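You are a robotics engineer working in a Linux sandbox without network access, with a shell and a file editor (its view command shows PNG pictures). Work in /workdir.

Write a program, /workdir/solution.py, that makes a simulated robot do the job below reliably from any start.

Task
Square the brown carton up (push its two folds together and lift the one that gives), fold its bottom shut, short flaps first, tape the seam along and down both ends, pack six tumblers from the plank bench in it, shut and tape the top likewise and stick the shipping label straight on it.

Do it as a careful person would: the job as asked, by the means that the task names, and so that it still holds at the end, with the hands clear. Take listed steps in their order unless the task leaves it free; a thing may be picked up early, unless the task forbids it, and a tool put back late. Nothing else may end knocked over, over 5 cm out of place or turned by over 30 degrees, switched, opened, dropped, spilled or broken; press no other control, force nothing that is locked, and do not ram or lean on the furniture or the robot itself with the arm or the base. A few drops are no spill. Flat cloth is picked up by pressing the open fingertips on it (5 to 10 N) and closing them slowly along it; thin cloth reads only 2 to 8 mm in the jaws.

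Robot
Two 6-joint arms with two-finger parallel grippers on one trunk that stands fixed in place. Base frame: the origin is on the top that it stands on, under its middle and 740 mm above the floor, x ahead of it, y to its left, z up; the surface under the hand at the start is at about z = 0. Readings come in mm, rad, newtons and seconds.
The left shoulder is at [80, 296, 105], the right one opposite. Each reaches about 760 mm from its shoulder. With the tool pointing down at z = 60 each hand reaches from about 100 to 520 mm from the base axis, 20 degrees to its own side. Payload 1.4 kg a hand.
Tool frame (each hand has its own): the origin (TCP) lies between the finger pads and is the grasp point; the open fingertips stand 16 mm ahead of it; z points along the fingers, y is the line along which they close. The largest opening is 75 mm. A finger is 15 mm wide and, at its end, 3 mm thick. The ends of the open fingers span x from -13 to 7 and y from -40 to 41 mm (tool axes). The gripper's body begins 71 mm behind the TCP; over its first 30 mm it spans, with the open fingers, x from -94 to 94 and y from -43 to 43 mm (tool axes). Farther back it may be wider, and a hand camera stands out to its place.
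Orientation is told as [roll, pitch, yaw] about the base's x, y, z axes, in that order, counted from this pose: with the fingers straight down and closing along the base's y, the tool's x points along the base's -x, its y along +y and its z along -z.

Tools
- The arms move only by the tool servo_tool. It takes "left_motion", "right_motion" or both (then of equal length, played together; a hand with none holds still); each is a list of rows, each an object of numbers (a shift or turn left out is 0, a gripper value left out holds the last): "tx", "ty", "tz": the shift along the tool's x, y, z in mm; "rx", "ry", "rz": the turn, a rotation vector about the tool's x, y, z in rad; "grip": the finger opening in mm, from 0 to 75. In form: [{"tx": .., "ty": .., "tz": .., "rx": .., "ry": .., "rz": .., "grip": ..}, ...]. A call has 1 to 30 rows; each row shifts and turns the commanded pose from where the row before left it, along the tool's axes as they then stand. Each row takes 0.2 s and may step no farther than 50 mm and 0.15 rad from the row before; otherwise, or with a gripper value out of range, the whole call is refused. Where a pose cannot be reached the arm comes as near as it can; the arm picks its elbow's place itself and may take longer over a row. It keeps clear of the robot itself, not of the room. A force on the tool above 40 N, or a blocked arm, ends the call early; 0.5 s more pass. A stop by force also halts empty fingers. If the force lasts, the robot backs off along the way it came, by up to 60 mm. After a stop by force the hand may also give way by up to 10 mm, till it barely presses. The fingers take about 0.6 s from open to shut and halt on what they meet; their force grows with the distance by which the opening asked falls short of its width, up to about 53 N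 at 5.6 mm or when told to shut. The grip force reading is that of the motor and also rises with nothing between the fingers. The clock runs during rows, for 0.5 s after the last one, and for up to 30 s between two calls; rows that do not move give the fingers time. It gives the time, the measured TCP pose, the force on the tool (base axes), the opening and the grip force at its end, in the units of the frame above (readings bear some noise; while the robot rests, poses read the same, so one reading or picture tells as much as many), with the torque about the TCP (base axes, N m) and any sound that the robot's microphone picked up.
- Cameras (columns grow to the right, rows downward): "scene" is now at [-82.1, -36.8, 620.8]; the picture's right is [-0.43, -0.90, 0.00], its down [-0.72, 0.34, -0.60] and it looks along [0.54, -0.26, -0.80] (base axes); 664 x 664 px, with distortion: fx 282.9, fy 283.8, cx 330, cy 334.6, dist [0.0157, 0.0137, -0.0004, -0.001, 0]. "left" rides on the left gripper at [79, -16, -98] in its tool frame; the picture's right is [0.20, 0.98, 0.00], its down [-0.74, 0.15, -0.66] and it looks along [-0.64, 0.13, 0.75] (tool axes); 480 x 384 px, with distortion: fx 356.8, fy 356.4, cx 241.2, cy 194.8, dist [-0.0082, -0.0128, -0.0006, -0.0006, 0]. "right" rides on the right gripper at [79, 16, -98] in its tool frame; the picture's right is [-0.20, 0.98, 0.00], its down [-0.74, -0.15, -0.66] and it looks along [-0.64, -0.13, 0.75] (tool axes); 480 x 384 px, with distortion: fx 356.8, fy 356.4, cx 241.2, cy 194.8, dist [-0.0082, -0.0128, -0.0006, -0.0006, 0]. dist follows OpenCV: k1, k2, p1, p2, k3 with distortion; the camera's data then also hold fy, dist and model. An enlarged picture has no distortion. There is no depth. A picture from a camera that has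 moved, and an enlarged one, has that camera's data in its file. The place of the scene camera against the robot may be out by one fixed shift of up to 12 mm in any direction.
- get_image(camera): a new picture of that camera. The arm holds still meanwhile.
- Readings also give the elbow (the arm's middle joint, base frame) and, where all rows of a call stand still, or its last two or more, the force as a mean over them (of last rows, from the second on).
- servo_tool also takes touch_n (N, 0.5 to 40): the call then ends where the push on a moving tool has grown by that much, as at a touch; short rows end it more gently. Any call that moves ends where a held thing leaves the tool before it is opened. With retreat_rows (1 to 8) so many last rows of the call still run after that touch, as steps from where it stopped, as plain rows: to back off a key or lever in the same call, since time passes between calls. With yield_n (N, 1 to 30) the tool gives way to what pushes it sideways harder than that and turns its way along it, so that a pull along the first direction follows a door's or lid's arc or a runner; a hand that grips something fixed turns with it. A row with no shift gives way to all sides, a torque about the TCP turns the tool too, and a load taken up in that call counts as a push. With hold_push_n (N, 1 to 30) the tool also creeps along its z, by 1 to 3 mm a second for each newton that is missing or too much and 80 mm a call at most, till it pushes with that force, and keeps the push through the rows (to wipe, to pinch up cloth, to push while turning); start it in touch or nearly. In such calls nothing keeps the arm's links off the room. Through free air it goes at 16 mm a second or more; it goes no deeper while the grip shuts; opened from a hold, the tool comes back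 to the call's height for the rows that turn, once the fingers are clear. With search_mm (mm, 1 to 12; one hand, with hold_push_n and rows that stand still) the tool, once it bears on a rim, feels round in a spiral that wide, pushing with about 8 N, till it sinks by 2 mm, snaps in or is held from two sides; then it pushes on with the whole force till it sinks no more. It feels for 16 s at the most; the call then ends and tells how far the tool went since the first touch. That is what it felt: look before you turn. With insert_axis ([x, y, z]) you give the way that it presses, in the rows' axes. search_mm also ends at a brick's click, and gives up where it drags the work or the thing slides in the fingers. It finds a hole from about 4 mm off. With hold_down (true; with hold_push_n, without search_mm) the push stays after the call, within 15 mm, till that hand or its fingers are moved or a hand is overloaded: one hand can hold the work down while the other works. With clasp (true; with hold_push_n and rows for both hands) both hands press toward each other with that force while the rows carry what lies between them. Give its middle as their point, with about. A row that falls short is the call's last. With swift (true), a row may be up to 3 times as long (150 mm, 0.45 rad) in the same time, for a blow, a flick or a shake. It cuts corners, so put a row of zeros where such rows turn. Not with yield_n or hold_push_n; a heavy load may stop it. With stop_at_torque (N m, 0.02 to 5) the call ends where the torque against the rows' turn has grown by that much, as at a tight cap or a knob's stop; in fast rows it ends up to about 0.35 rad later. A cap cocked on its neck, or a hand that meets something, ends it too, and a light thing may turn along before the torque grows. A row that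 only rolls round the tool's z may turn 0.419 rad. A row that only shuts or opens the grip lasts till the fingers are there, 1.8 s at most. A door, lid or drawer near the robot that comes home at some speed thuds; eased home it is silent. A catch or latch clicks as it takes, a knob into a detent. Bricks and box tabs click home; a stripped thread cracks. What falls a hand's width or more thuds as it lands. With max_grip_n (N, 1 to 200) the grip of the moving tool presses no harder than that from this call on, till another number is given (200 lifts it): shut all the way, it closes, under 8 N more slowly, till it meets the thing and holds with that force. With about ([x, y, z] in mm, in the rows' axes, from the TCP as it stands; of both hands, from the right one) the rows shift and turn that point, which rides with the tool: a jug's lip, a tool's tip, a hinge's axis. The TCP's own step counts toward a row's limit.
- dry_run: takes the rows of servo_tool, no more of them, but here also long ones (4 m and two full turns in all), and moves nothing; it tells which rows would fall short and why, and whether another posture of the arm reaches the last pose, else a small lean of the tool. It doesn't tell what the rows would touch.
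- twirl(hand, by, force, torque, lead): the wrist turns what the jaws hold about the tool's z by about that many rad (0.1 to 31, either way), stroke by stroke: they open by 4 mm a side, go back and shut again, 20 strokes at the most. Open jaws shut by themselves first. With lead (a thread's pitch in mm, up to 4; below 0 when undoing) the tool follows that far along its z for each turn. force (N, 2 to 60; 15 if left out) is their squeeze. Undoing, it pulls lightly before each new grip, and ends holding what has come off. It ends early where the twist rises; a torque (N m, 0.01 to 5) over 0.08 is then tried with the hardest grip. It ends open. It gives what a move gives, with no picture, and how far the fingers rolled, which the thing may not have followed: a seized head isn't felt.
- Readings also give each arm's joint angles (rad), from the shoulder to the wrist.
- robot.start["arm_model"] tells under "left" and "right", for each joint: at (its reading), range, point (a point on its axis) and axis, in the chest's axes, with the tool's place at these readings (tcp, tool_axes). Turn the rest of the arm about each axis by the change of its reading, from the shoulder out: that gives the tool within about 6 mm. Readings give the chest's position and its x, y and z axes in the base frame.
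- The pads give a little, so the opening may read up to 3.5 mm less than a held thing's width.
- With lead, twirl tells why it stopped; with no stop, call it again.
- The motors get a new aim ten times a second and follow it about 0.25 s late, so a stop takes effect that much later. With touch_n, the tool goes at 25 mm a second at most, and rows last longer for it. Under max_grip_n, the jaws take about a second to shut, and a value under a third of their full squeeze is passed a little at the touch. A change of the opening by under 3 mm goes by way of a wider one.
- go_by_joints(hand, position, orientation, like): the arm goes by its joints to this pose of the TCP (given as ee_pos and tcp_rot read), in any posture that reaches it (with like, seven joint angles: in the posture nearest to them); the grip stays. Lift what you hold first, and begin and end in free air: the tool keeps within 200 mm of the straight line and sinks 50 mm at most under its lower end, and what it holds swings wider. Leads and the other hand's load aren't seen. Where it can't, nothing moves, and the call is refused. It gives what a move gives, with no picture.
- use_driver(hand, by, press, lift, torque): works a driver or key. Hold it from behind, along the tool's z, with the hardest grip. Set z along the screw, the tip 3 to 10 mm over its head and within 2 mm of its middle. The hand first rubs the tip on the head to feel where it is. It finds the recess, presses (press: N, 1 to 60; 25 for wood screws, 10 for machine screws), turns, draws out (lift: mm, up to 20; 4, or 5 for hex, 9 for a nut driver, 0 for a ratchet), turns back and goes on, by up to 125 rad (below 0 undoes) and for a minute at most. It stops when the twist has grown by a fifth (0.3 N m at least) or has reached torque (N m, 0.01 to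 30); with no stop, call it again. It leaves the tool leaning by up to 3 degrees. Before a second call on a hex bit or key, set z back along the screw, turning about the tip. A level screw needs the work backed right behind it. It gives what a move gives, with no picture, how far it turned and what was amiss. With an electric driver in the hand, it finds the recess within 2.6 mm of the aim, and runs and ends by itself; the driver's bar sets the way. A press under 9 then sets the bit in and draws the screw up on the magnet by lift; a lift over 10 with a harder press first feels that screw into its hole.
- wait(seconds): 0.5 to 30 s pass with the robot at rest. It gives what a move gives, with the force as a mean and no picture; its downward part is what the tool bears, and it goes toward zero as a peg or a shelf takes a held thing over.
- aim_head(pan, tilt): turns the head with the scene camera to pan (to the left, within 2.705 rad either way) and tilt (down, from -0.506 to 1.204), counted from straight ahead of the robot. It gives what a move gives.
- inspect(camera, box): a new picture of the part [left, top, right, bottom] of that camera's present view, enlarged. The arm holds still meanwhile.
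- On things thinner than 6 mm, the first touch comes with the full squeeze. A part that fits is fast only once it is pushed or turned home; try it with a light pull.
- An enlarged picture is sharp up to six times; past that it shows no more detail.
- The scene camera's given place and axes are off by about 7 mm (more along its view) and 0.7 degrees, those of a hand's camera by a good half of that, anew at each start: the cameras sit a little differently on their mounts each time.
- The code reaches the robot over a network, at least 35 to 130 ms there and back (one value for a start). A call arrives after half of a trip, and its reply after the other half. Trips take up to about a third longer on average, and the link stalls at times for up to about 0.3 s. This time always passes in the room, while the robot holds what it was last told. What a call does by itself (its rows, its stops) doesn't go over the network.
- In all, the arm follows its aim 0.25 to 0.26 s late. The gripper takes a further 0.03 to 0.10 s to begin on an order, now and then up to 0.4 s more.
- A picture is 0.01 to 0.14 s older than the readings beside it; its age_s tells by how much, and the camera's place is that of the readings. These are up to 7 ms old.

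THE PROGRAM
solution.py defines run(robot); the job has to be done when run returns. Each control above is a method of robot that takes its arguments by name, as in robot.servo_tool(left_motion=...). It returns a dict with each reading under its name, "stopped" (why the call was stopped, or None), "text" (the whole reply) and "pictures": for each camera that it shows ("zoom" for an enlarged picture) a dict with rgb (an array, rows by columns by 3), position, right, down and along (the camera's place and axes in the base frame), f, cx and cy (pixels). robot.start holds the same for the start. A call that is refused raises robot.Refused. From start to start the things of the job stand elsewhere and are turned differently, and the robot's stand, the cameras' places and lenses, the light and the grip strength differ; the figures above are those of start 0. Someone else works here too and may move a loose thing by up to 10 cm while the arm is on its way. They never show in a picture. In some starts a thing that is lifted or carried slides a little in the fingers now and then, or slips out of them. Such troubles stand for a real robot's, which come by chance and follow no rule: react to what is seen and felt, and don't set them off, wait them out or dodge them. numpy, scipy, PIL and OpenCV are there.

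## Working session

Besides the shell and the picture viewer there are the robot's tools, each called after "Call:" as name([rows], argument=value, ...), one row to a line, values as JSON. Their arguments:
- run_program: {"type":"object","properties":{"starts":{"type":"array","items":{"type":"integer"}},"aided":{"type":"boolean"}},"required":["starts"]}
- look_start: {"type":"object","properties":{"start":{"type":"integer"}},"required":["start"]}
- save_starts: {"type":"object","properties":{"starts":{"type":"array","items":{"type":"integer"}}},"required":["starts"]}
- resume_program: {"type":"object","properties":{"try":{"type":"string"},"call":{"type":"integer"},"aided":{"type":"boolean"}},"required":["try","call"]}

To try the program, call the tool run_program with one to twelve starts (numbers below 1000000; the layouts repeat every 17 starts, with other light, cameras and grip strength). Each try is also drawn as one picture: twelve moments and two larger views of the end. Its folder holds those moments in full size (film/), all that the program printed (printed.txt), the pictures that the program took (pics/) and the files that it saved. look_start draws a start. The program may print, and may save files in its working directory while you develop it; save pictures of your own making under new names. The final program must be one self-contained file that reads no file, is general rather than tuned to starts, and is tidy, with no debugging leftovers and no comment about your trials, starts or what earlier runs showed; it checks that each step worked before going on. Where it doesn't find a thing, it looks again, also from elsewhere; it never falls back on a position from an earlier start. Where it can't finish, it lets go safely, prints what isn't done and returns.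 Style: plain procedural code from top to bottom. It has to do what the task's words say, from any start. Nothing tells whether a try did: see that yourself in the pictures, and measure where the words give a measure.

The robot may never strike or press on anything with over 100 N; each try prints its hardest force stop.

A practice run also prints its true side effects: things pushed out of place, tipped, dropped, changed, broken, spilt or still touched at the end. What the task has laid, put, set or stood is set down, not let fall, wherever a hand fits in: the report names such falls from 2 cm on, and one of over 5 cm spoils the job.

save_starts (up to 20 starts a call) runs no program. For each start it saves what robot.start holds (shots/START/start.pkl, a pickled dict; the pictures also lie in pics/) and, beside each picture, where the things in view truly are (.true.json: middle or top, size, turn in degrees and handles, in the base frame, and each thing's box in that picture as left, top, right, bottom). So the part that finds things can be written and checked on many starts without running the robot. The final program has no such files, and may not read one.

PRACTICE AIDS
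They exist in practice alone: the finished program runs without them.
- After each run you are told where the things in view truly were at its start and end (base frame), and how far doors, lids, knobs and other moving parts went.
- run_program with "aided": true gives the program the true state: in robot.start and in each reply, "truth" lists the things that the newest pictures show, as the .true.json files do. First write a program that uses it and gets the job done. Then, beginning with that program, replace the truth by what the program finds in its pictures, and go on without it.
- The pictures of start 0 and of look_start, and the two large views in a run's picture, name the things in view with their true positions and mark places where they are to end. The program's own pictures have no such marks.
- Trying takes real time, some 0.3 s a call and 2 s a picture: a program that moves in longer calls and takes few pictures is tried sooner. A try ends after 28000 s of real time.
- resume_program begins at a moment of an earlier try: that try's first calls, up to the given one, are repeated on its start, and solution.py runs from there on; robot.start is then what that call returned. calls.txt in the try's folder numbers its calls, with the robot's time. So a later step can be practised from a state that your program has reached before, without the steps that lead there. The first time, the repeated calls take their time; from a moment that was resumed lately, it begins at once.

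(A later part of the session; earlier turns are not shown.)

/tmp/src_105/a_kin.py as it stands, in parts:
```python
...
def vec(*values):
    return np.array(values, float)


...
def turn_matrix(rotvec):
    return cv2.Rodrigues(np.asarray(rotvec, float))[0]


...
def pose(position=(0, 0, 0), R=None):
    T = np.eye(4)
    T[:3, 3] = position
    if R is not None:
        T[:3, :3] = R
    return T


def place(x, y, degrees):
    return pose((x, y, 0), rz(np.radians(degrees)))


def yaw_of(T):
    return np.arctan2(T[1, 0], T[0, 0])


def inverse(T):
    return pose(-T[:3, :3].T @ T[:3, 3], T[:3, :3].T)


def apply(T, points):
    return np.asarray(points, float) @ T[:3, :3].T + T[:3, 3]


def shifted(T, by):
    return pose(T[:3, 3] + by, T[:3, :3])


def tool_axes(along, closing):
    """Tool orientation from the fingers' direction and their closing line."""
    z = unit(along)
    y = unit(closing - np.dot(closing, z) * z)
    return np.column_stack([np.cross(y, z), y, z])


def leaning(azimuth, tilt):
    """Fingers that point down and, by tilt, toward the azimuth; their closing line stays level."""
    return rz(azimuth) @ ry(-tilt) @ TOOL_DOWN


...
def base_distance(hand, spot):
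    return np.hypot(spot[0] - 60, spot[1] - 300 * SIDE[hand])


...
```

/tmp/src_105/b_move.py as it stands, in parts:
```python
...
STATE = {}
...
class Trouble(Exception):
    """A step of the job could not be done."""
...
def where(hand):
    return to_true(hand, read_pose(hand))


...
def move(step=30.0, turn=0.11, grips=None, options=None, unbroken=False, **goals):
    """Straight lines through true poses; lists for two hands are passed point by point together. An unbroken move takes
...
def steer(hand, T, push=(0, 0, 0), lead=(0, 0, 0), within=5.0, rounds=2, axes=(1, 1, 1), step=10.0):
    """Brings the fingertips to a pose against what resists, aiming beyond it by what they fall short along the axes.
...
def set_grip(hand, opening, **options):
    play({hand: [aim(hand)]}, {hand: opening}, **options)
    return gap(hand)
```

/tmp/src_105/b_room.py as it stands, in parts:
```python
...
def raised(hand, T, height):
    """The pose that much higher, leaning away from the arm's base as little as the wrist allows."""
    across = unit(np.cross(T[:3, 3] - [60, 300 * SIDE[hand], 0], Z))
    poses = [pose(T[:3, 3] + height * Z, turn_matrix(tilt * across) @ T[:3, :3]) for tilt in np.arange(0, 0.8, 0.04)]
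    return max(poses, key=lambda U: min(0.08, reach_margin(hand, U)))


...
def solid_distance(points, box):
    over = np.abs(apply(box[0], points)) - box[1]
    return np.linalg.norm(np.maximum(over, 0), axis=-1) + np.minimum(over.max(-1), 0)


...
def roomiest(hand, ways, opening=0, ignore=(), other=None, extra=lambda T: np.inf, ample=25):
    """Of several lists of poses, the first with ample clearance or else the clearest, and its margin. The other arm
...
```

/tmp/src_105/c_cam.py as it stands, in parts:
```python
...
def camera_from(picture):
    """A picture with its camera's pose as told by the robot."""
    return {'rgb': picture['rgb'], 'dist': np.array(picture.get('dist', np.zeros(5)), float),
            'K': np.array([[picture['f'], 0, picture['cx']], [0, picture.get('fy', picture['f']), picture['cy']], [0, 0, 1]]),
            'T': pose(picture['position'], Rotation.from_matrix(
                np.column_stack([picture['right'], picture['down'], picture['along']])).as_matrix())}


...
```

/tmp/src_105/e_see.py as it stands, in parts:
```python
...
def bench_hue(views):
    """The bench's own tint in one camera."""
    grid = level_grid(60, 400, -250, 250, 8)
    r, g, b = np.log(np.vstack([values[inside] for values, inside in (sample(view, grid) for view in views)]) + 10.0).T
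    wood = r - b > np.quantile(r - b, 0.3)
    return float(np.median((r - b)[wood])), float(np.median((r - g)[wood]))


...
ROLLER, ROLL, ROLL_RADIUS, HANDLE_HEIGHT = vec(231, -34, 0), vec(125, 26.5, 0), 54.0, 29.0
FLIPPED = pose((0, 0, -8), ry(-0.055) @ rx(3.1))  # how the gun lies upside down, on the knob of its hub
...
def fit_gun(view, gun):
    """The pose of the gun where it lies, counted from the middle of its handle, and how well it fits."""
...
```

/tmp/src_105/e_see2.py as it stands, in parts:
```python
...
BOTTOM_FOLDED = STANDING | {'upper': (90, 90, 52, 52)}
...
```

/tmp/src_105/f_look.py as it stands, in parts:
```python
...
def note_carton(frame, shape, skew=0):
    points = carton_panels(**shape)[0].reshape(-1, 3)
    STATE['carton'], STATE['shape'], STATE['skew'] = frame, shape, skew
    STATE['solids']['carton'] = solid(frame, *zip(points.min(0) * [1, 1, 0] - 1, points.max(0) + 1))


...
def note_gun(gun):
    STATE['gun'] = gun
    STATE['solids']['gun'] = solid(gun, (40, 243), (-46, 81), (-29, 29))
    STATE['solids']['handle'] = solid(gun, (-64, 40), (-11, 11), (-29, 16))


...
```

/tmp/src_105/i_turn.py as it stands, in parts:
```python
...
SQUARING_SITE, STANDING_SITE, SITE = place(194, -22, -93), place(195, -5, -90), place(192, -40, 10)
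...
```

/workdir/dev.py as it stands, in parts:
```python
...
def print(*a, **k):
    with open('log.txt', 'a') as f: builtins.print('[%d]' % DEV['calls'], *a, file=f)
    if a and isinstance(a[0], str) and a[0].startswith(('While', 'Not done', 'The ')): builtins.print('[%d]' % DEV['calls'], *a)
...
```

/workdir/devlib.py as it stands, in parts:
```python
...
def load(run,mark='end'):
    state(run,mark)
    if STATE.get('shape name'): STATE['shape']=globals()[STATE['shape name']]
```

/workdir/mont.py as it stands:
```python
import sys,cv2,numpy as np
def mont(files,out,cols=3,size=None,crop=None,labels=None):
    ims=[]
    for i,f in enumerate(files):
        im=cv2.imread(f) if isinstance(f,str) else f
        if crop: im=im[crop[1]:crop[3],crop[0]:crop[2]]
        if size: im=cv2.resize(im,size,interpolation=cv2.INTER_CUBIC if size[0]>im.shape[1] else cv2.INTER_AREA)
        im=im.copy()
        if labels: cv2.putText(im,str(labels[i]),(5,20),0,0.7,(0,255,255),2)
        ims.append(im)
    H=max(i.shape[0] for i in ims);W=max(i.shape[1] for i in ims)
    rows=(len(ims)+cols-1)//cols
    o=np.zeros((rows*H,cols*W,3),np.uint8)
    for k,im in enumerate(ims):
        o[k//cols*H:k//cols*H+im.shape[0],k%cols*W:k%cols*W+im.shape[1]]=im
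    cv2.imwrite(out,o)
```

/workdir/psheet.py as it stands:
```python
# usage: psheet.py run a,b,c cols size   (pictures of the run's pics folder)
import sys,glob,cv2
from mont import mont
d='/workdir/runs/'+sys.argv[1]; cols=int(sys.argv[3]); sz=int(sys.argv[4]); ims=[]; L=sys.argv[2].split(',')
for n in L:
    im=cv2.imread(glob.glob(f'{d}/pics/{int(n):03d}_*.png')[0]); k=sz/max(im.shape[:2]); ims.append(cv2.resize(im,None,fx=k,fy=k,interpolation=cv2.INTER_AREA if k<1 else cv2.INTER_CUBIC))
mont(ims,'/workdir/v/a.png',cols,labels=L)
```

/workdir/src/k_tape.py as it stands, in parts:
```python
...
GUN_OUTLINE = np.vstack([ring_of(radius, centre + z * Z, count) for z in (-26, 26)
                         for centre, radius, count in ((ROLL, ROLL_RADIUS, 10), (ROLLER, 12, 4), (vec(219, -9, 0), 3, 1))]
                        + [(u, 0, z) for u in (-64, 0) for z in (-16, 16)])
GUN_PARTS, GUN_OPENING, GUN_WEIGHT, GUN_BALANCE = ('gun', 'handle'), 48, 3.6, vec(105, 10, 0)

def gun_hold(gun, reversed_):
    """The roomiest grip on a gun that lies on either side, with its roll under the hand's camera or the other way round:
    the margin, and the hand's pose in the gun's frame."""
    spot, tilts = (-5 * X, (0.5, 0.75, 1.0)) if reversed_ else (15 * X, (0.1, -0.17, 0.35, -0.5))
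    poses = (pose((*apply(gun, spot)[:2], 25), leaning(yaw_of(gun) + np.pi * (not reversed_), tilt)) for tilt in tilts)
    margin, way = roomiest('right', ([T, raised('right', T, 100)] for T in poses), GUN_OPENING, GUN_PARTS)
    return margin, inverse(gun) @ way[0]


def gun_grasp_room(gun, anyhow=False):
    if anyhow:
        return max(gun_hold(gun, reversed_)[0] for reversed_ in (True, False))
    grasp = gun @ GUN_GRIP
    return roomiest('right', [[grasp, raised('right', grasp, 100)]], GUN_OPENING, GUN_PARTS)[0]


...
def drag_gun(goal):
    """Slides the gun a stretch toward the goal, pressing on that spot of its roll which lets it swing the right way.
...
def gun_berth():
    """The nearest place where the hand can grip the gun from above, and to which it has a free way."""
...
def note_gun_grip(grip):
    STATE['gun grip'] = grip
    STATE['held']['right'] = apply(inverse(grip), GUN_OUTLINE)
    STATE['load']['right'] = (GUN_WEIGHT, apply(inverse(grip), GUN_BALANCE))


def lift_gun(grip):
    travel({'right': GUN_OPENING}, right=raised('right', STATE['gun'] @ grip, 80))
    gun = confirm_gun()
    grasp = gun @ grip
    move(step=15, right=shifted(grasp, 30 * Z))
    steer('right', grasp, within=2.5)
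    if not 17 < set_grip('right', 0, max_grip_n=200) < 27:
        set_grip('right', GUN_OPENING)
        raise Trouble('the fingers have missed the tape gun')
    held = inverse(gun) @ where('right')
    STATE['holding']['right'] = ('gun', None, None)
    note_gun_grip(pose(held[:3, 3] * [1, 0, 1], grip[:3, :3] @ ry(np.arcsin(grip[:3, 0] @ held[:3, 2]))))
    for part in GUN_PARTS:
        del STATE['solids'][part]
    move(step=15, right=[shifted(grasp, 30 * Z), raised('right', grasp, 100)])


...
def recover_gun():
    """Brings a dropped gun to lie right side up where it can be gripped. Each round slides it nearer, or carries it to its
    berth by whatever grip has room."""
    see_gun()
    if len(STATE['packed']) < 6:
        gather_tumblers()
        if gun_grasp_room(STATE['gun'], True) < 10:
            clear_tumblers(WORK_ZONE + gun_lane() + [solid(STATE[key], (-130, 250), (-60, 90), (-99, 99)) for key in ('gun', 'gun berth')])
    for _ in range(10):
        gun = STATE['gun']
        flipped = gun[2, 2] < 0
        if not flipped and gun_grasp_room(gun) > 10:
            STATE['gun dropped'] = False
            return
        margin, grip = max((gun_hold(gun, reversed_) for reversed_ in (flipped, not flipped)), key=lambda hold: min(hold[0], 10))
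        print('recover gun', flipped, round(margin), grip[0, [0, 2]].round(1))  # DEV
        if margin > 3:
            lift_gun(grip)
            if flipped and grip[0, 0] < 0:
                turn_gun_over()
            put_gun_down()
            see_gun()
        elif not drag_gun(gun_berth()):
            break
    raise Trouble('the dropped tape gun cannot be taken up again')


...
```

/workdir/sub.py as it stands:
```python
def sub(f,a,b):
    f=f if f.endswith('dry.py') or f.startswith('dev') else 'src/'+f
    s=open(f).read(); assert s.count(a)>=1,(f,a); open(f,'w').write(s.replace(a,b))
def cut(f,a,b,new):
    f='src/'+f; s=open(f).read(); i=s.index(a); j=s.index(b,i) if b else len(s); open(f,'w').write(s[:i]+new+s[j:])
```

View /workdir/v/a.png

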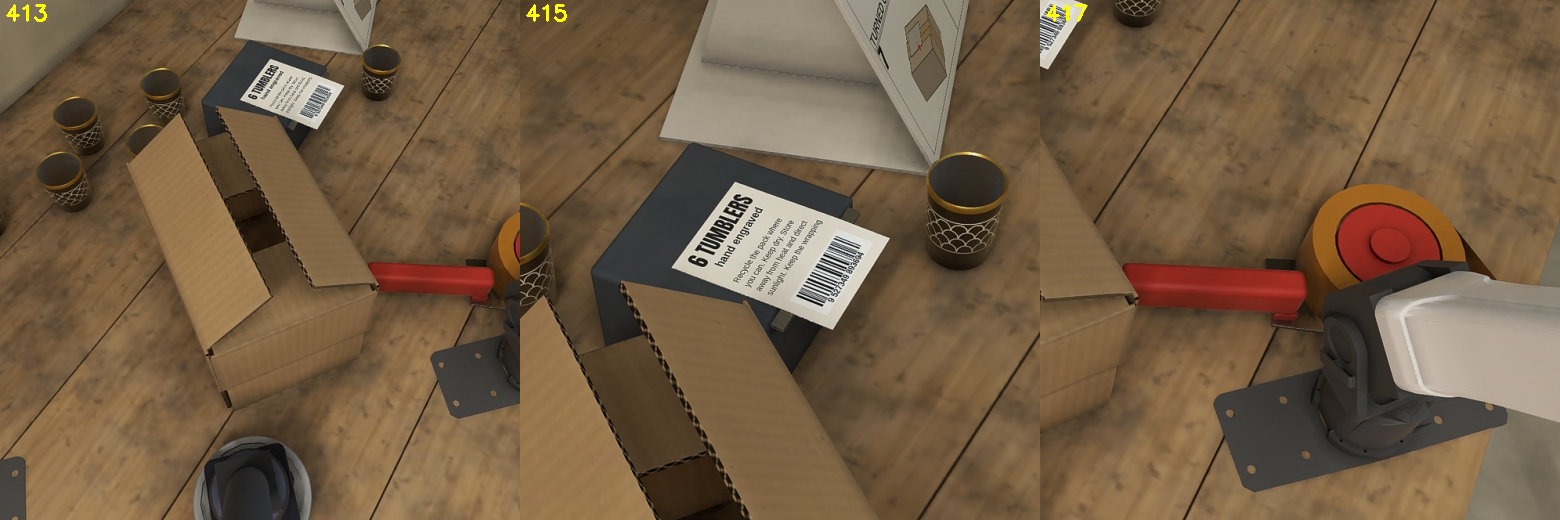

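```bash
cd /workdir && sed -n 60,100p devlib.py; cat > t.py <<'E'
from devlib import *
load('103_start153','fold_bottom_long_flaps')
def pic(run,n):
    f=glob.glob(f'/workdir/runs/{run}/pics/{n:03d}_*.png')[0]
    p=json.load(open(f[:-4]+'.json')); p['rgb']=cv2.imread(f)[...,::-1].copy(); return camera_from(p)|{'name':'scene'}
v=pic('105_start170',417); STATE['bench hue']['scene']=bench_hue([pic('105_start170',416)])
g,sh=fit_gun(v,place(185,-245,-115)@pose(29*Z)); print(g[:3,3],np.degrees(yaw_of(g)),sh)
note_gun(g)
for rev in (0,1):
  for u in (-45,-20,5,25):
    for roll in (0,0.25,-0.25,0.45,-0.45):
        out=[]
        for tilt in (-0.8,-0.5,-0.17,0.1,0.35,0.6,0.9):
            T=pose((*apply(g,u*X)[:2],25),turn_matrix(roll*g[:3,0])@leaning(yaw_of(g)+np.pi*(not rev),tilt))
            out.append(round(roomiest('right',[[T,raised('right',T,100)]],GUN_OPENING,GUN_PARTS)[0]))
        if max(out)>-15: print(rev,u,roll,out)
E
python3 t.py
```

```text
    return list(out.values())
DEV_SCORES=[]
def survey(n):
    r='059_start%d'%n; state(r); V={c:loadview(r,c) for c in viewlist(r) if c>50 or c<9}
    for c,v in V.items():
        if c<9: v['T']=v['T']@STATE['scene_fix']
    STATE['bench hue']={'scene':bench_hue([V[51]])}
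    return V,all_truth(r)
def err(T,t,dyaw=0,local=(0,0,0)):
    C=pose((*t['centre'][:2],0),rz(rad(t['yaw']+dyaw)))@pose(local); E=inverse(C)@T
    return np.round([E[0,3],E[1,3],np.degrees(yaw_of(E))],1)
def draw(view,pieces,col=(255,0,0)):
    im=view.setdefault('drawn',view['rgb'].copy())
    for a,b in project(view,pieces): cv2.line(im,tuple(np.int32(a*8)),tuple(np.int32(b*8)),col,1,cv2.LINE_AA,3)
    return im[...,::-1]
def overlay(run,n):
    v=loadview(run,n)
    for h in SIDE:
        T=v['hands'][h]; g=v['gaps'][h]
        for s in (1,-1):
            P=apply(T,[(x,s*g/2,z) for x,z in ((7,-60),(7,16),(-4,16),(-62,-42))])
            draw(v,np.stack([P[:-1],P[1:]],1),(0,255,0))
    return v['drawn'][...,::-1]
def why(hand,T,opening=0,ignore=()):
    o=hand_points(hand,opening); clouds,thick=postures(hand,T,o)
    d={'reach':100*reach_margin(hand,T)+15,'body':body_room(hand,clouds),'bench':bench_room(clouds[0],o)}
    for n,b in STATE['solids'].items():
        if n not in ignore: d[n]=(solid_distance(clouds[0],b)-thick).min()
    return [(k,round(float(v))) for k,v in sorted(d.items(),key=lambda kv:kv[1])[:3]]
def load(run,mark='end'):
    state(run,mark)
    if STATE.get('shape name'): STATE['shape']=globals()[STATE['shape name']]
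[ 173.1  -212.85   29.  ] -107.678455738587 0.7924528301886793
0 -45 -0.45 [-37, -68, -49, -30, -10, -16, -36]
0 -20 -0.45 [-75, -54, -27, -9, -4, -20, -37]
0 5 -0.25 [-81, -63, -18, -5, -20, -23, -32]
0 5 -0.45 [-70, -43, -5, 13, -4, -14, -40]
0 25 -0.25 [-75, -46, 2, -6, -13, -20, -49]
0 25 -0.45 [-63, -28, 12, 13, -31, -39, -52]
```

```bash
cd /workdir && cat > mcgun.py <<'E'
import devlib, time
from devlib import *
G=devlib.__dict__
G['print']=lambda *a,**k:None
G['slide_gun']=lambda *a:None; G['see_gun']=lambda:None
import builtins
seed,count=int(sys.argv[1]),int(sys.argv[2]); rng=np.random.default_rng(seed)
runs=[r.split('/')[-2] for r in sorted(glob.glob('/workdir/runs/103_*/mark_fold_top.pkl'))]
res=[]
for k in range(count):
    run=runs[rng.integers(len(runs))]; load(run,'fold_top')
    if rng.random()<0.5: note_carton(SITE,BOTTOM_FOLDED)
    berth=STATE['gun berth']; STATE['gun dropped']=True
    grid,free=STATE['wood']
    while True:
        s=rng.random(); c=(1-s)*apply(berth,GUN_BALANCE)+s*vec(320,-60,0)+rng.normal(size=3)*80
        g=place(c[0],c[1],rng.uniform(-180,180))@pose((-105,0,29))@(FLIPPED if rng.random()<.4 else np.eye(4))
        P=apply(g,GUN_OUTLINE)
        if min(solid_distance(P,b).min() for n,b in STATE['solids'].items() if n not in GUN_PARTS)>0 and np.hypot(P[:,0]-60,P[:,1]+300).min()>50 \
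           and free.ravel()[np.linalg.norm(grid-apply(g,GUN_BALANCE),axis=2).argmin()]>10 and c[0]>100: break
    note_gun(g); t=time.time(); ok=None
    for n in range(8):
        if gun_grasp_room(STATE['gun'],True)>3: ok=n; break
        if not drag_gun(gun_berth()): break
    res.append(ok)
    if ok is None: builtins.print(run,STATE['shape']['height'],g[:2,3].round(),np.degrees(yaw_of(g)).round(),round(g[2,2]),'base',round(base_distance('right',g[:3,3])),'roll',round(base_distance('right',apply(g,ROLL))),'drags',n,round(gun_grasp_room(STATE['gun'],True)),
        min((round(solid_distance(P,b).min()),n) for n,b in STATE['solids'].items() if n not in GUN_PARTS),round(time.time()-t))
builtins.print(res.count(None),'of',len(res),'direct',res.count(0))
E
export OMP_NUM_THREADS=1 OPENBLAS_NUM_THREADS=1; (timeout 200 python3 mcgun.py 1 40 > /tmp/g1.txt &  timeout 200 python3 mcgun.py 2 40 > /tmp/g2.txt; wait); cat /tmp/g1.txt /tmp/g2.txt
```

```text
Traceback (most recent call last):
  File "/workdir/mcgun.py", line 13, in <module>
    berth=STATE['gun berth']; STATE['gun dropped']=True
          ~~~~~^^^^^^^^^^^^^
KeyError: 'gun berth'
Traceback (most recent call last):
  File "/workdir/mcgun.py", line 13, in <module>
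    berth=STATE['gun berth']; STATE['gun dropped']=True
          ~~~~~^^^^^^^^^^^^^
KeyError: 'gun berth'
```

```bash
cd /workdir && sed -i "s/berth=STATE\['gun berth'\];/berth=STATE['gun berth']=STATE['gun'];/" mcgun.py; export OMP_NUM_THREADS=1 OPENBLAS_NUM_THREADS=1; time (timeout 200 python3 -u mcgun.py 1 40 > /tmp/g1.txt &  timeout 200 python3 -u mcgun.py 2 40 > /tmp/g2.txt; wait); cat /tmp/g1.txt /tmp/g2.txt
```

```text
103_start163 117 [ 317. -186.] -103.0 -1 base 282 roll 203 drags 0 -10 (17, 'label') 3
103_start160 117 [314. 152.] -50.0 1 base 519 roll 514 drags 0 -28 (81, 'carton') 1
103_start163 117 [ 132. -349.] 70.0 1 base 87 roll 119 drags 0 -42 (27, 'carton') 3
3 of 40 direct 31
103_start156 49 [ 268. -159.] 34.0 1 base 252 roll 378 drags 0 2 (1, 'carton') 2
103_start165 117 [132.  57.] 36.0 1 base 365 roll 479 drags 0 -31 (5, 'carton') 2
103_start162 117 [ 114. -150.] -46.0 -1 base 160 roll 128 drags 0 -29 (19, 'carton') 3
103_start163 117 [  95. -419.] 18.0 1 base 124 roll 156 drags 0 -7 (137, 'feeder') 3
4 of 40 direct 33
real	0m10.455s
user	0m20.005s
sys	0m0.102s
```

```bash
cd /workdir && cat > t.py <<'E'
from sub import sub, cut
cut('k_tape.py',"    spot, tilts = (-5 * X, (0.5, 0.75, 1.0))","    margin, way = roomiest('right', ([T, raised('right', T, 100)] for T in poses)",
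"""    spots, tilts = ((-5, -35), (0.5, 0.75, 1.0)) if reversed_ else ((15, -15), (0.1, -0.17, 0.35, -0.5))
    poses = (pose((*apply(gun, along * X)[:2], 25 + 14 * abs(roll)),
                  turn_matrix(roll * gun[:3, 0]) @ leaning(yaw_of(gun) + np.pi * (not reversed_), tilt))
             for roll in (0, 0.25, -0.25, 0.45, -0.45) for along in spots for tilt in tilts)
""")
sub('k_tape.py',"for T in poses), GUN_OPENING, GUN_PARTS)\n    return margin, inverse(gun) @ way[0]","for T in poses), GUN_OPENING, GUN_PARTS, ample=ample)\n    return margin, inverse(gun) @ way[0]")
sub('k_tape.py',"def gun_hold(gun, reversed_):\n    \"\"\"The roomiest grip on a gun that lies on either side, with its roll under the hand's camera or the other way round:\n    the margin, and the hand's pose in the gun's frame.\"\"\"",
"def gun_hold(gun, reversed_, ample=25):\n    \"\"\"The plainest grip with ample room on a gun that lies on either side, with its roll under the hand's camera or the\n    other way round: the margin, and the hand's pose in the gun's frame.\"\"\"")
sub('k_tape.py',"max((gun_hold(gun, reversed_) for reversed_ in (flipped, not flipped)), key=lambda hold: min(hold[0], 10))","max((gun_hold(gun, reversed_, 10) for reversed_ in (flipped, not flipped)), key=lambda hold: hold[0])")
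cut('k_tape.py',"    grasp = gun @ grip\n    move(step=15","    for part in GUN_PARTS:",
"""    grasp = gun @ grip
    sideways = grasp[:3, 2] @ gun[:3, 1]
    move(step=15, right=shifted(grasp, 30 * (Z - sideways * gun[:3, 1])))
    steer('right', grasp, within=2.5)
    if not 17 < set_grip('right', 0, max_grip_n=200) < 27 + 12 * abs(sideways):
        set_grip('right', GUN_OPENING)
        raise Trouble('the fingers have missed the tape gun')
    held = inverse(gun) @ where('right')
    STATE['holding']['right'] = ('gun', None, None)
    note_gun_grip(pose(held[:3, 3] * [1, 0, 1], tool_axes(held[:3, 2] * [1, 0, 1], held[1, 1] * Y)))
""")
E
python3 t.py; export OMP_NUM_THREADS=1 OPENBLAS_NUM_THREADS=1; time (timeout 200 python3 -u mcgun.py 1 40 > /tmp/g1.txt &  timeout 200 python3 -u mcgun.py 2 40 > /tmp/g2.txt; wait); cat /tmp/g1.txt /tmp/g2.txt; grep -n "go_by_joints" runs/105_start179/calls.txt | tail -6;  grep -n "go_by_joints" runs/105_start171/calls.txt | tail -6; cat src/l_label.py
```

```text
103_start163 117 [ 132. -349.] 70.0 1 base 87 roll 119 drags 0 -25 (27, 'carton') 3
1 of 40 direct 35
103_start156 49 [ 268. -159.] 34.0 1 base 252 roll 378 drags 0 2 (1, 'carton') 2
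103_start165 117 [132.  57.] 36.0 1 base 365 roll 479 drags 0 -26 (5, 'carton') 7
103_start162 117 [ 114. -150.] -46.0 -1 base 160 roll 128 drags 0 -9 (19, 'carton') 5
3 of 40 direct 36
106:106 139.4 s go_by_joints
107:107 140.2 s go_by_joints
510:510 888.4 s go_by_joints
527:527 916.2 s go_by_joints
529:529 918.4 s go_by_joints
531:531 963.4 s go_by_joints
532:532 964.2 s go_by_joints


# ---------------------------------------------------------------- the label

LABEL_SITES = [place(240, -60, 30), place(200, 40, 10), place(200, -40, -20), place(230, 40, 35), place(260, -100, 30),
               place(200, 40, -25), place(180, 100, 0), place(220, -120, 0), place(200, -120, 35)]
LABEL_OUTLINE = np.array([(x, y, z) for x, z in ((50, -18), (0, -5)) for y in (-38, 38)], float)
DAB_OPENING = 18


def pinch(azimuth, lean, up, back=0):
    """The fingers above and below the label's free end, in the label's frame."""
    return fingers_at(vec(-35, -20 * np.sin(azimuth), 0) - back * rz(azimuth) @ X, wedge(azimuth, np.pi / 2 - lean, up))


def laying_poses(spot, azimuth, up, pitch):
    """The label hangs steeply, touches down with its far end and is bent down along the spot. Held aslant, it veers a
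    little toward where the fingers point."""
    x, z = 50 - 85 * np.cos(pitch + 0.08), 85 * np.sin(pitch + 0.08)
    spot = spot @ place(0, 0, -1.2 * np.sign(azimuth))
    return [spot @ pose((along, 0, height), ry(pitch)) @ pose(35 * X) @ pinch(azimuth, 0, up)
            for along, height in ((x, z + 40), (x, z + 10), (x, z - 2), (x - 10, z - 14), (x - 24, z - 32), (-28, 22))]


def dab_poses(hand, label, spots, other=None):
    """The roomiest way to press the fingertips on these spots of the label: above each, then on it."""
    turns = (leaning(-SIDE[hand] * azimuth, tilt) @ rz(roll)
             for tilt in (0.3, 0.5, 0.7) for azimuth in (0.9, 1.25, 0.5, 1.6) for roll in (0, 0.7, -0.7))
    return roomiest(hand, ([fingers_at(apply(label, (*spot, z)), R) for spot in spots for z in (35, 0)] for R in turns),
                    DAB_OPENING, ['carton'], other, ample=12)


def label_plan():
    """The best way to pick the label and to lay it along the seam on one half of the carton, with the carton where it
    stands or at another site: its margin, the site, the spot on the carton, the poses for picking, and for laying the
    hand, its grip, its poses and those of the helping hand."""
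    label, here, best = STATE['label'], STATE['carton'], (-np.inf,)
    for site in [here] + LABEL_SITES:
        note_carton(here, TOP_TAPED)
        limit = 14 if site is here else min(14, carrying_room(site))
        note_carton(site, TOP_TAPED)
        for hand, azimuth, up in itertools.product(('right', 'left'), np.radians([0, 25, -25, 50, -50, 75, -75]), (1, -1)):
            if best[0] >= limit:
                break
            ways = ([shifted(label @ pinch(azimuth, lean, up, 35), 50 * Z), label @ pinch(azimuth, lean, up, 35),
                     label @ pinch(azimuth, lean, up), shifted(label @ pinch(azimuth, lean, up), 75 * Z)] for lean in (0.4, 0.5, 0.3))
            picking, pick = roomiest(hand, ways, 30, ['label', 'feeder'], ample=limit)
            for side, turn, pitch in itertools.product((-1, 1), (0, 180), (1.0, 1.15)):
                if picking <= best[0]:
                    break
                spot = site @ place(0, 26 * side, turn) @ pose(97 * Z)
                laying, lay = roomiest(hand, [laying_poses(spot, azimuth, up, pitch)], 0, ample=picking)
                if laying > best[0]:
                    helping, help_poses = dab_poses(OTHER[hand], spot, [(27, 0)], arm_at(hand, lay[-1], 0))
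                    if min(laying, helping + 2) > best[0]:
                        way = (hand, pinch(azimuth, 0, up), lay, help_poses)
                        best = (min(laying, helping + 2), site, inverse(site) @ spot, pick, way)
                        DEV['azimuth'] = (np.degrees(azimuth), up, side, turn)  # DEV
        if best[0] >= 11:
            break
    note_carton(here, TOP_TAPED)
    print('label plan', round(best[0]), best[1][:2, 3], round(np.degrees(yaw_of(best[1]))), best[4][0], DEV['azimuth'])  # DEV
    return best


def confirm_label():
    """With the hands beside it, makes sure that the label still lies where it did, from the head or else from a hand."""
    label = STATE['label']
    if not (label_shows(look_at(corners(label, (-90, 90), (-80, 80), (0,))), label) or any(label_shows(look(h), label) for h in SIDE)):
        raise Trouble('the label has been moved')


def showing_poses(hand, grip, near):
    """Poses above the carton, like the one given, in which the held label faces the head camera."""
    def miss(q, middle):
        label = true_pose(hand, q) @ inverse(grip)
        return np.r_[label[:3, 2] - unit(STATE['overview']['T'][:3, 3] - label[:3, 3]), (label[:3, 3] - middle) / 250, (q - like) / 30]

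    low, high = np.add(joint_range(hand), [[0.1], [-0.1]])
    like = np.clip(true_joints(hand, near), low + 1e-3, high - 1e-3)
    for middle in STATE['carton'][:3, 3] + [(0, 0, 200), (30, 0, 250), (50, -70 * SIDE[hand], 230), (0, -70 * SIDE[hand], 300)]:
        fit = least_squares(miss, like, bounds=(low, high), args=(middle,))
        if np.linalg.norm(fit.fun[:3]) < 0.3:
            yield [true_pose(hand, fit.x)]


def label_slip(hand, grip, near):
    """Shows the held label to the head camera. Gives the shift and turn by which it has slid in the fingers."""
    margin, way = roomiest(hand, showing_poses(hand, grip, near), ample=20)
    if margin < 10:
        return np.eye(4)
    travel(**{hand: way[0]})
    pause(0.5)
    frame = where(hand) @ inverse(grip)
    label, size = fit_label(look_at(corners(frame, (-90, 90), (-80, 80), (0,))), frame)
    slip = inverse(frame) @ label
    print('label slip', slip[:2, 3], np.degrees(yaw_of(slip)), size, margin)  # DEV
    return slip if np.abs(size - (100, 76)).max() < 8 and abs(yaw_of(slip)) > 0.05 else np.eye(4)


def hold_label(hand, grip):
    set_grip(hand, 0, max_grip_n=200)
    STATE['holding'][hand] = ('label', None, None)
    STATE['held'][hand] = apply(inverse(grip), LABEL_OUTLINE)


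def pick_label(pick, hand, grip):
    """Pinches the label off the feeder."""
    if hand in STATE['holding']:
        let_go(hand, 30)
    park(OTHER[hand])
    travel({hand: 30}, **{hand: pick[0]})
    confirm_label()
    lead = steer(hand, pick[1], within=2, step=15)
    steer(hand, pick[2], lead=lead, within=2)
    hold_label(hand, grip)
    move(step=6, **{hand: pick[3]})


def dab(hand, T, push):
    """Presses straight down at T, without a sideways slide."""
    lead = steer(hand, shifted(T, 14 * Z), within=2, axes=(1, 1, 0))
    move(step=6, **{hand: shifted(pushing(hand, T, -push * Z), lead)})


def lay_label(hand, grip, lay, help_poses):
    """Lays the label that is in the fingers, or clings to one; the other hand pins it while they slide off."""
    helper = OTHER[hand]
    hold_label(hand, grip)
    slip = label_slip(hand, grip, lay[0])
    lay = [T @ inverse(slip @ grip) @ grip for T in lay]
    travel(**{hand: lay[0]})
    lead = 0 * Z
    for T in lay[1:]:
        lead = steer(hand, T, lead=lead, within=2, step=6)
    STATE['held'][hand] = np.zeros((0, 3))
    travel({helper: DAB_OPENING}, **{helper: help_poses[0]})
    dab(helper, help_poses[1], 8)
    snap()  # DEV
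    let_go(hand, 16)
    move(step=6, **{hand: aim(hand) @ pose(-50 * Z)})
    snap()  # DEV
    move(step=15, **{helper: help_poses[0], hand: raised(hand, aim(hand), 20)})
    park('left', 'right')


def label_on_carton():
    """The pose of the label if it lies where it was meant to go, else None."""
    see_carton()
    label, size = fit_label(STATE['carton view'], STATE['carton'] @ STATE['label spot'])
    print('label', (inverse(STATE['carton']) @ label)[:2, 3], np.degrees(yaw_of(inverse(STATE['carton']) @ label)), size)  # DEV
    return label if np.abs(size - (100, 76)).max() < 15 else None


def smooth_label(label):
    """Presses the label on from its middle to its corners."""
    spots = [(0, 0), (20, 0), (-20, 0), (-35, 22), (-35, -22), (35, -22), (35, 22)]
    _, poses, hand = max(((*dab_poses(h, label, spots), h) for h in SIDE), key=lambda plan: plan[0])
    print('smooth', _, hand)  # DEV
    travel({hand: DAB_OPENING}, **{hand: poses[0]})
    for above, T in zip(poses[::2], poses[1::2]):
        move(step=20, **{hand: above})
        dab(hand, T, 8)
        move(step=12, **{hand: above})
    park(hand)
real	0m17.371s
user	0m28.159s
sys	0m0.079s
```

```bash
cd /workdir && sed -n 486,514p runs/105_start171/calls.txt | tr '\n' ';'; echo; ls runs/105_start171/pics | grep png | awk -F_ '$1>505' | tr '\n' ' '; echo; ls runs/105_start179/pics | grep png | awk -F_ '$1>470 && $1<560' | tr '\n' ' '; sed -n 515,545p runs/105_start179/calls.txt | tr '\n' ';'; grep -c . runs/105_start171/calls.txt; grep go_by runs/105_start171/calls.txt
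```

```text
486 873.1 s servo_tool;487 874.5 s servo_tool;488 875.5 s servo_tool;489 877.1 s servo_tool;490 879.7 s servo_tool;491 883.6 s servo_tool;492 885.0 s servo_tool;493 888.8 s servo_tool;494 892.2 s servo_tool;495 895.3 s servo_tool;496 897.4 s servo_tool;497 899.7 s servo_tool;498 901.1 s servo_tool;499 902.1 s servo_tool;500 904.3 s servo_tool;501 905.5 s servo_tool;502 907.4 s servo_tool;503 909.2 s servo_tool;504 913.6 s servo_tool;505 916.2 s servo_tool;506 919.9 s servo_tool;507 927.0 s servo_tool;508 933.0 s servo_tool;509 934.6 s servo_tool;510 935.6 s servo_tool;511 936.4 s servo_tool;512 937.6 s servo_tool;513 938.8 s servo_tool;514 940.7 s servo_tool;
511_zoom.png 512_scene.png 513_zoom.png 515_right.png 522_zoom.png 525_zoom.png 528_zoom.png 568_zoom.png 569_scene.png 570_zoom.png 571_scene.png 572_zoom.png 574_zoom.png 585_zoom.png 586_zoom.png 587_scene.png 588_zoom.png 589_zoom.png 593_zoom.png 613_zoom.png 647_zoom.png 
473_zoom.png 476_right.png 480_zoom.png 488_zoom.png 490_zoom.png 524_zoom.png 559_zoom.png 515 895.5 s servo_tool;516 895.6 s get_image;517 896.3 s inspect;518 901.5 s servo_tool;519 908.0 s servo_tool;520 908.1 s get_image;521 909.6 s servo_tool;522 910.9 s servo_tool;523 912.3 s servo_tool;524 913.3 s servo_tool;525 914.5 s servo_tool;526 915.4 s servo_tool;527 916.2 s go_by_joints;528 917.5 s servo_tool;529 918.4 s go_by_joints;530 925.0 s servo_tool;531 925.1 s inspect;532 925.6 s get_image;533 926.2 s inspect;534 926.5 s get_image;535 927.2 s inspect;536 933.7 s servo_tool;537 933.7 s get_image;538 935.1 s servo_tool;539 936.5 s servo_tool;540 937.5 s servo_tool;541 939.7 s servo_tool;542 943.1 s servo_tool;543 943.1 s inspect;544 947.2 s servo_tool;545 948.5 s servo_tool;595
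531 963.4 s go_by_joints
532 964.2 s go_by_joints
```

```bash
cd /workdir && sed -n 517,548p runs/105_start171/calls.txt | tr '\n' ';'; ls runs/105_start179/pics | grep png | awk -F_ '$1>558 && $1<590' | tr '\n' ' '; python3 psheet.py 105_start171 568,574,585,586,589,593 3 420; cp v/a.png v/b.png;  python3 psheet.py 105_start179 $(ls runs/105_start179/pics | grep png | awk -F_ '$1>559 && $1<584 && $2!="scene.png"{print $1+0}' | paste -sd,) 4 400
```

```text
517 948.6 s inspect;518 949.3 s get_image;519 950.0 s inspect;520 950.2 s get_image;521 950.8 s inspect;522 954.6 s servo_tool;523 954.7 s inspect;524 956.1 s servo_tool;525 957.0 s servo_tool;526 958.4 s servo_tool;527 959.2 s servo_tool;528 960.2 s servo_tool;529 961.2 s servo_tool;530 962.6 s servo_tool;531 963.4 s go_by_joints;532 964.2 s go_by_joints;533 967.9 s servo_tool;534 968.0 s inspect;535 968.4 s inspect;536 968.7 s get_image;537 969.2 s inspect;538 969.4 s inspect;539 970.5 s servo_tool;540 975.6 s servo_tool;541 976.7 s wait;542 976.8 s inspect;543 982.7 s servo_tool;544 984.3 s servo_tool;545 985.1 s servo_tool;546 986.3 s servo_tool;547 987.1 s servo_tool;548 988.3 s servo_tool;559_zoom.png 560_scene.png 561_zoom.png 562_zoom.png 564_scene.png 565_zoom.png 568_right.png 579_zoom.png 580_scene.png 581_zoom.png 582_scene.png 583_zoom.png 585_right.png 
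```

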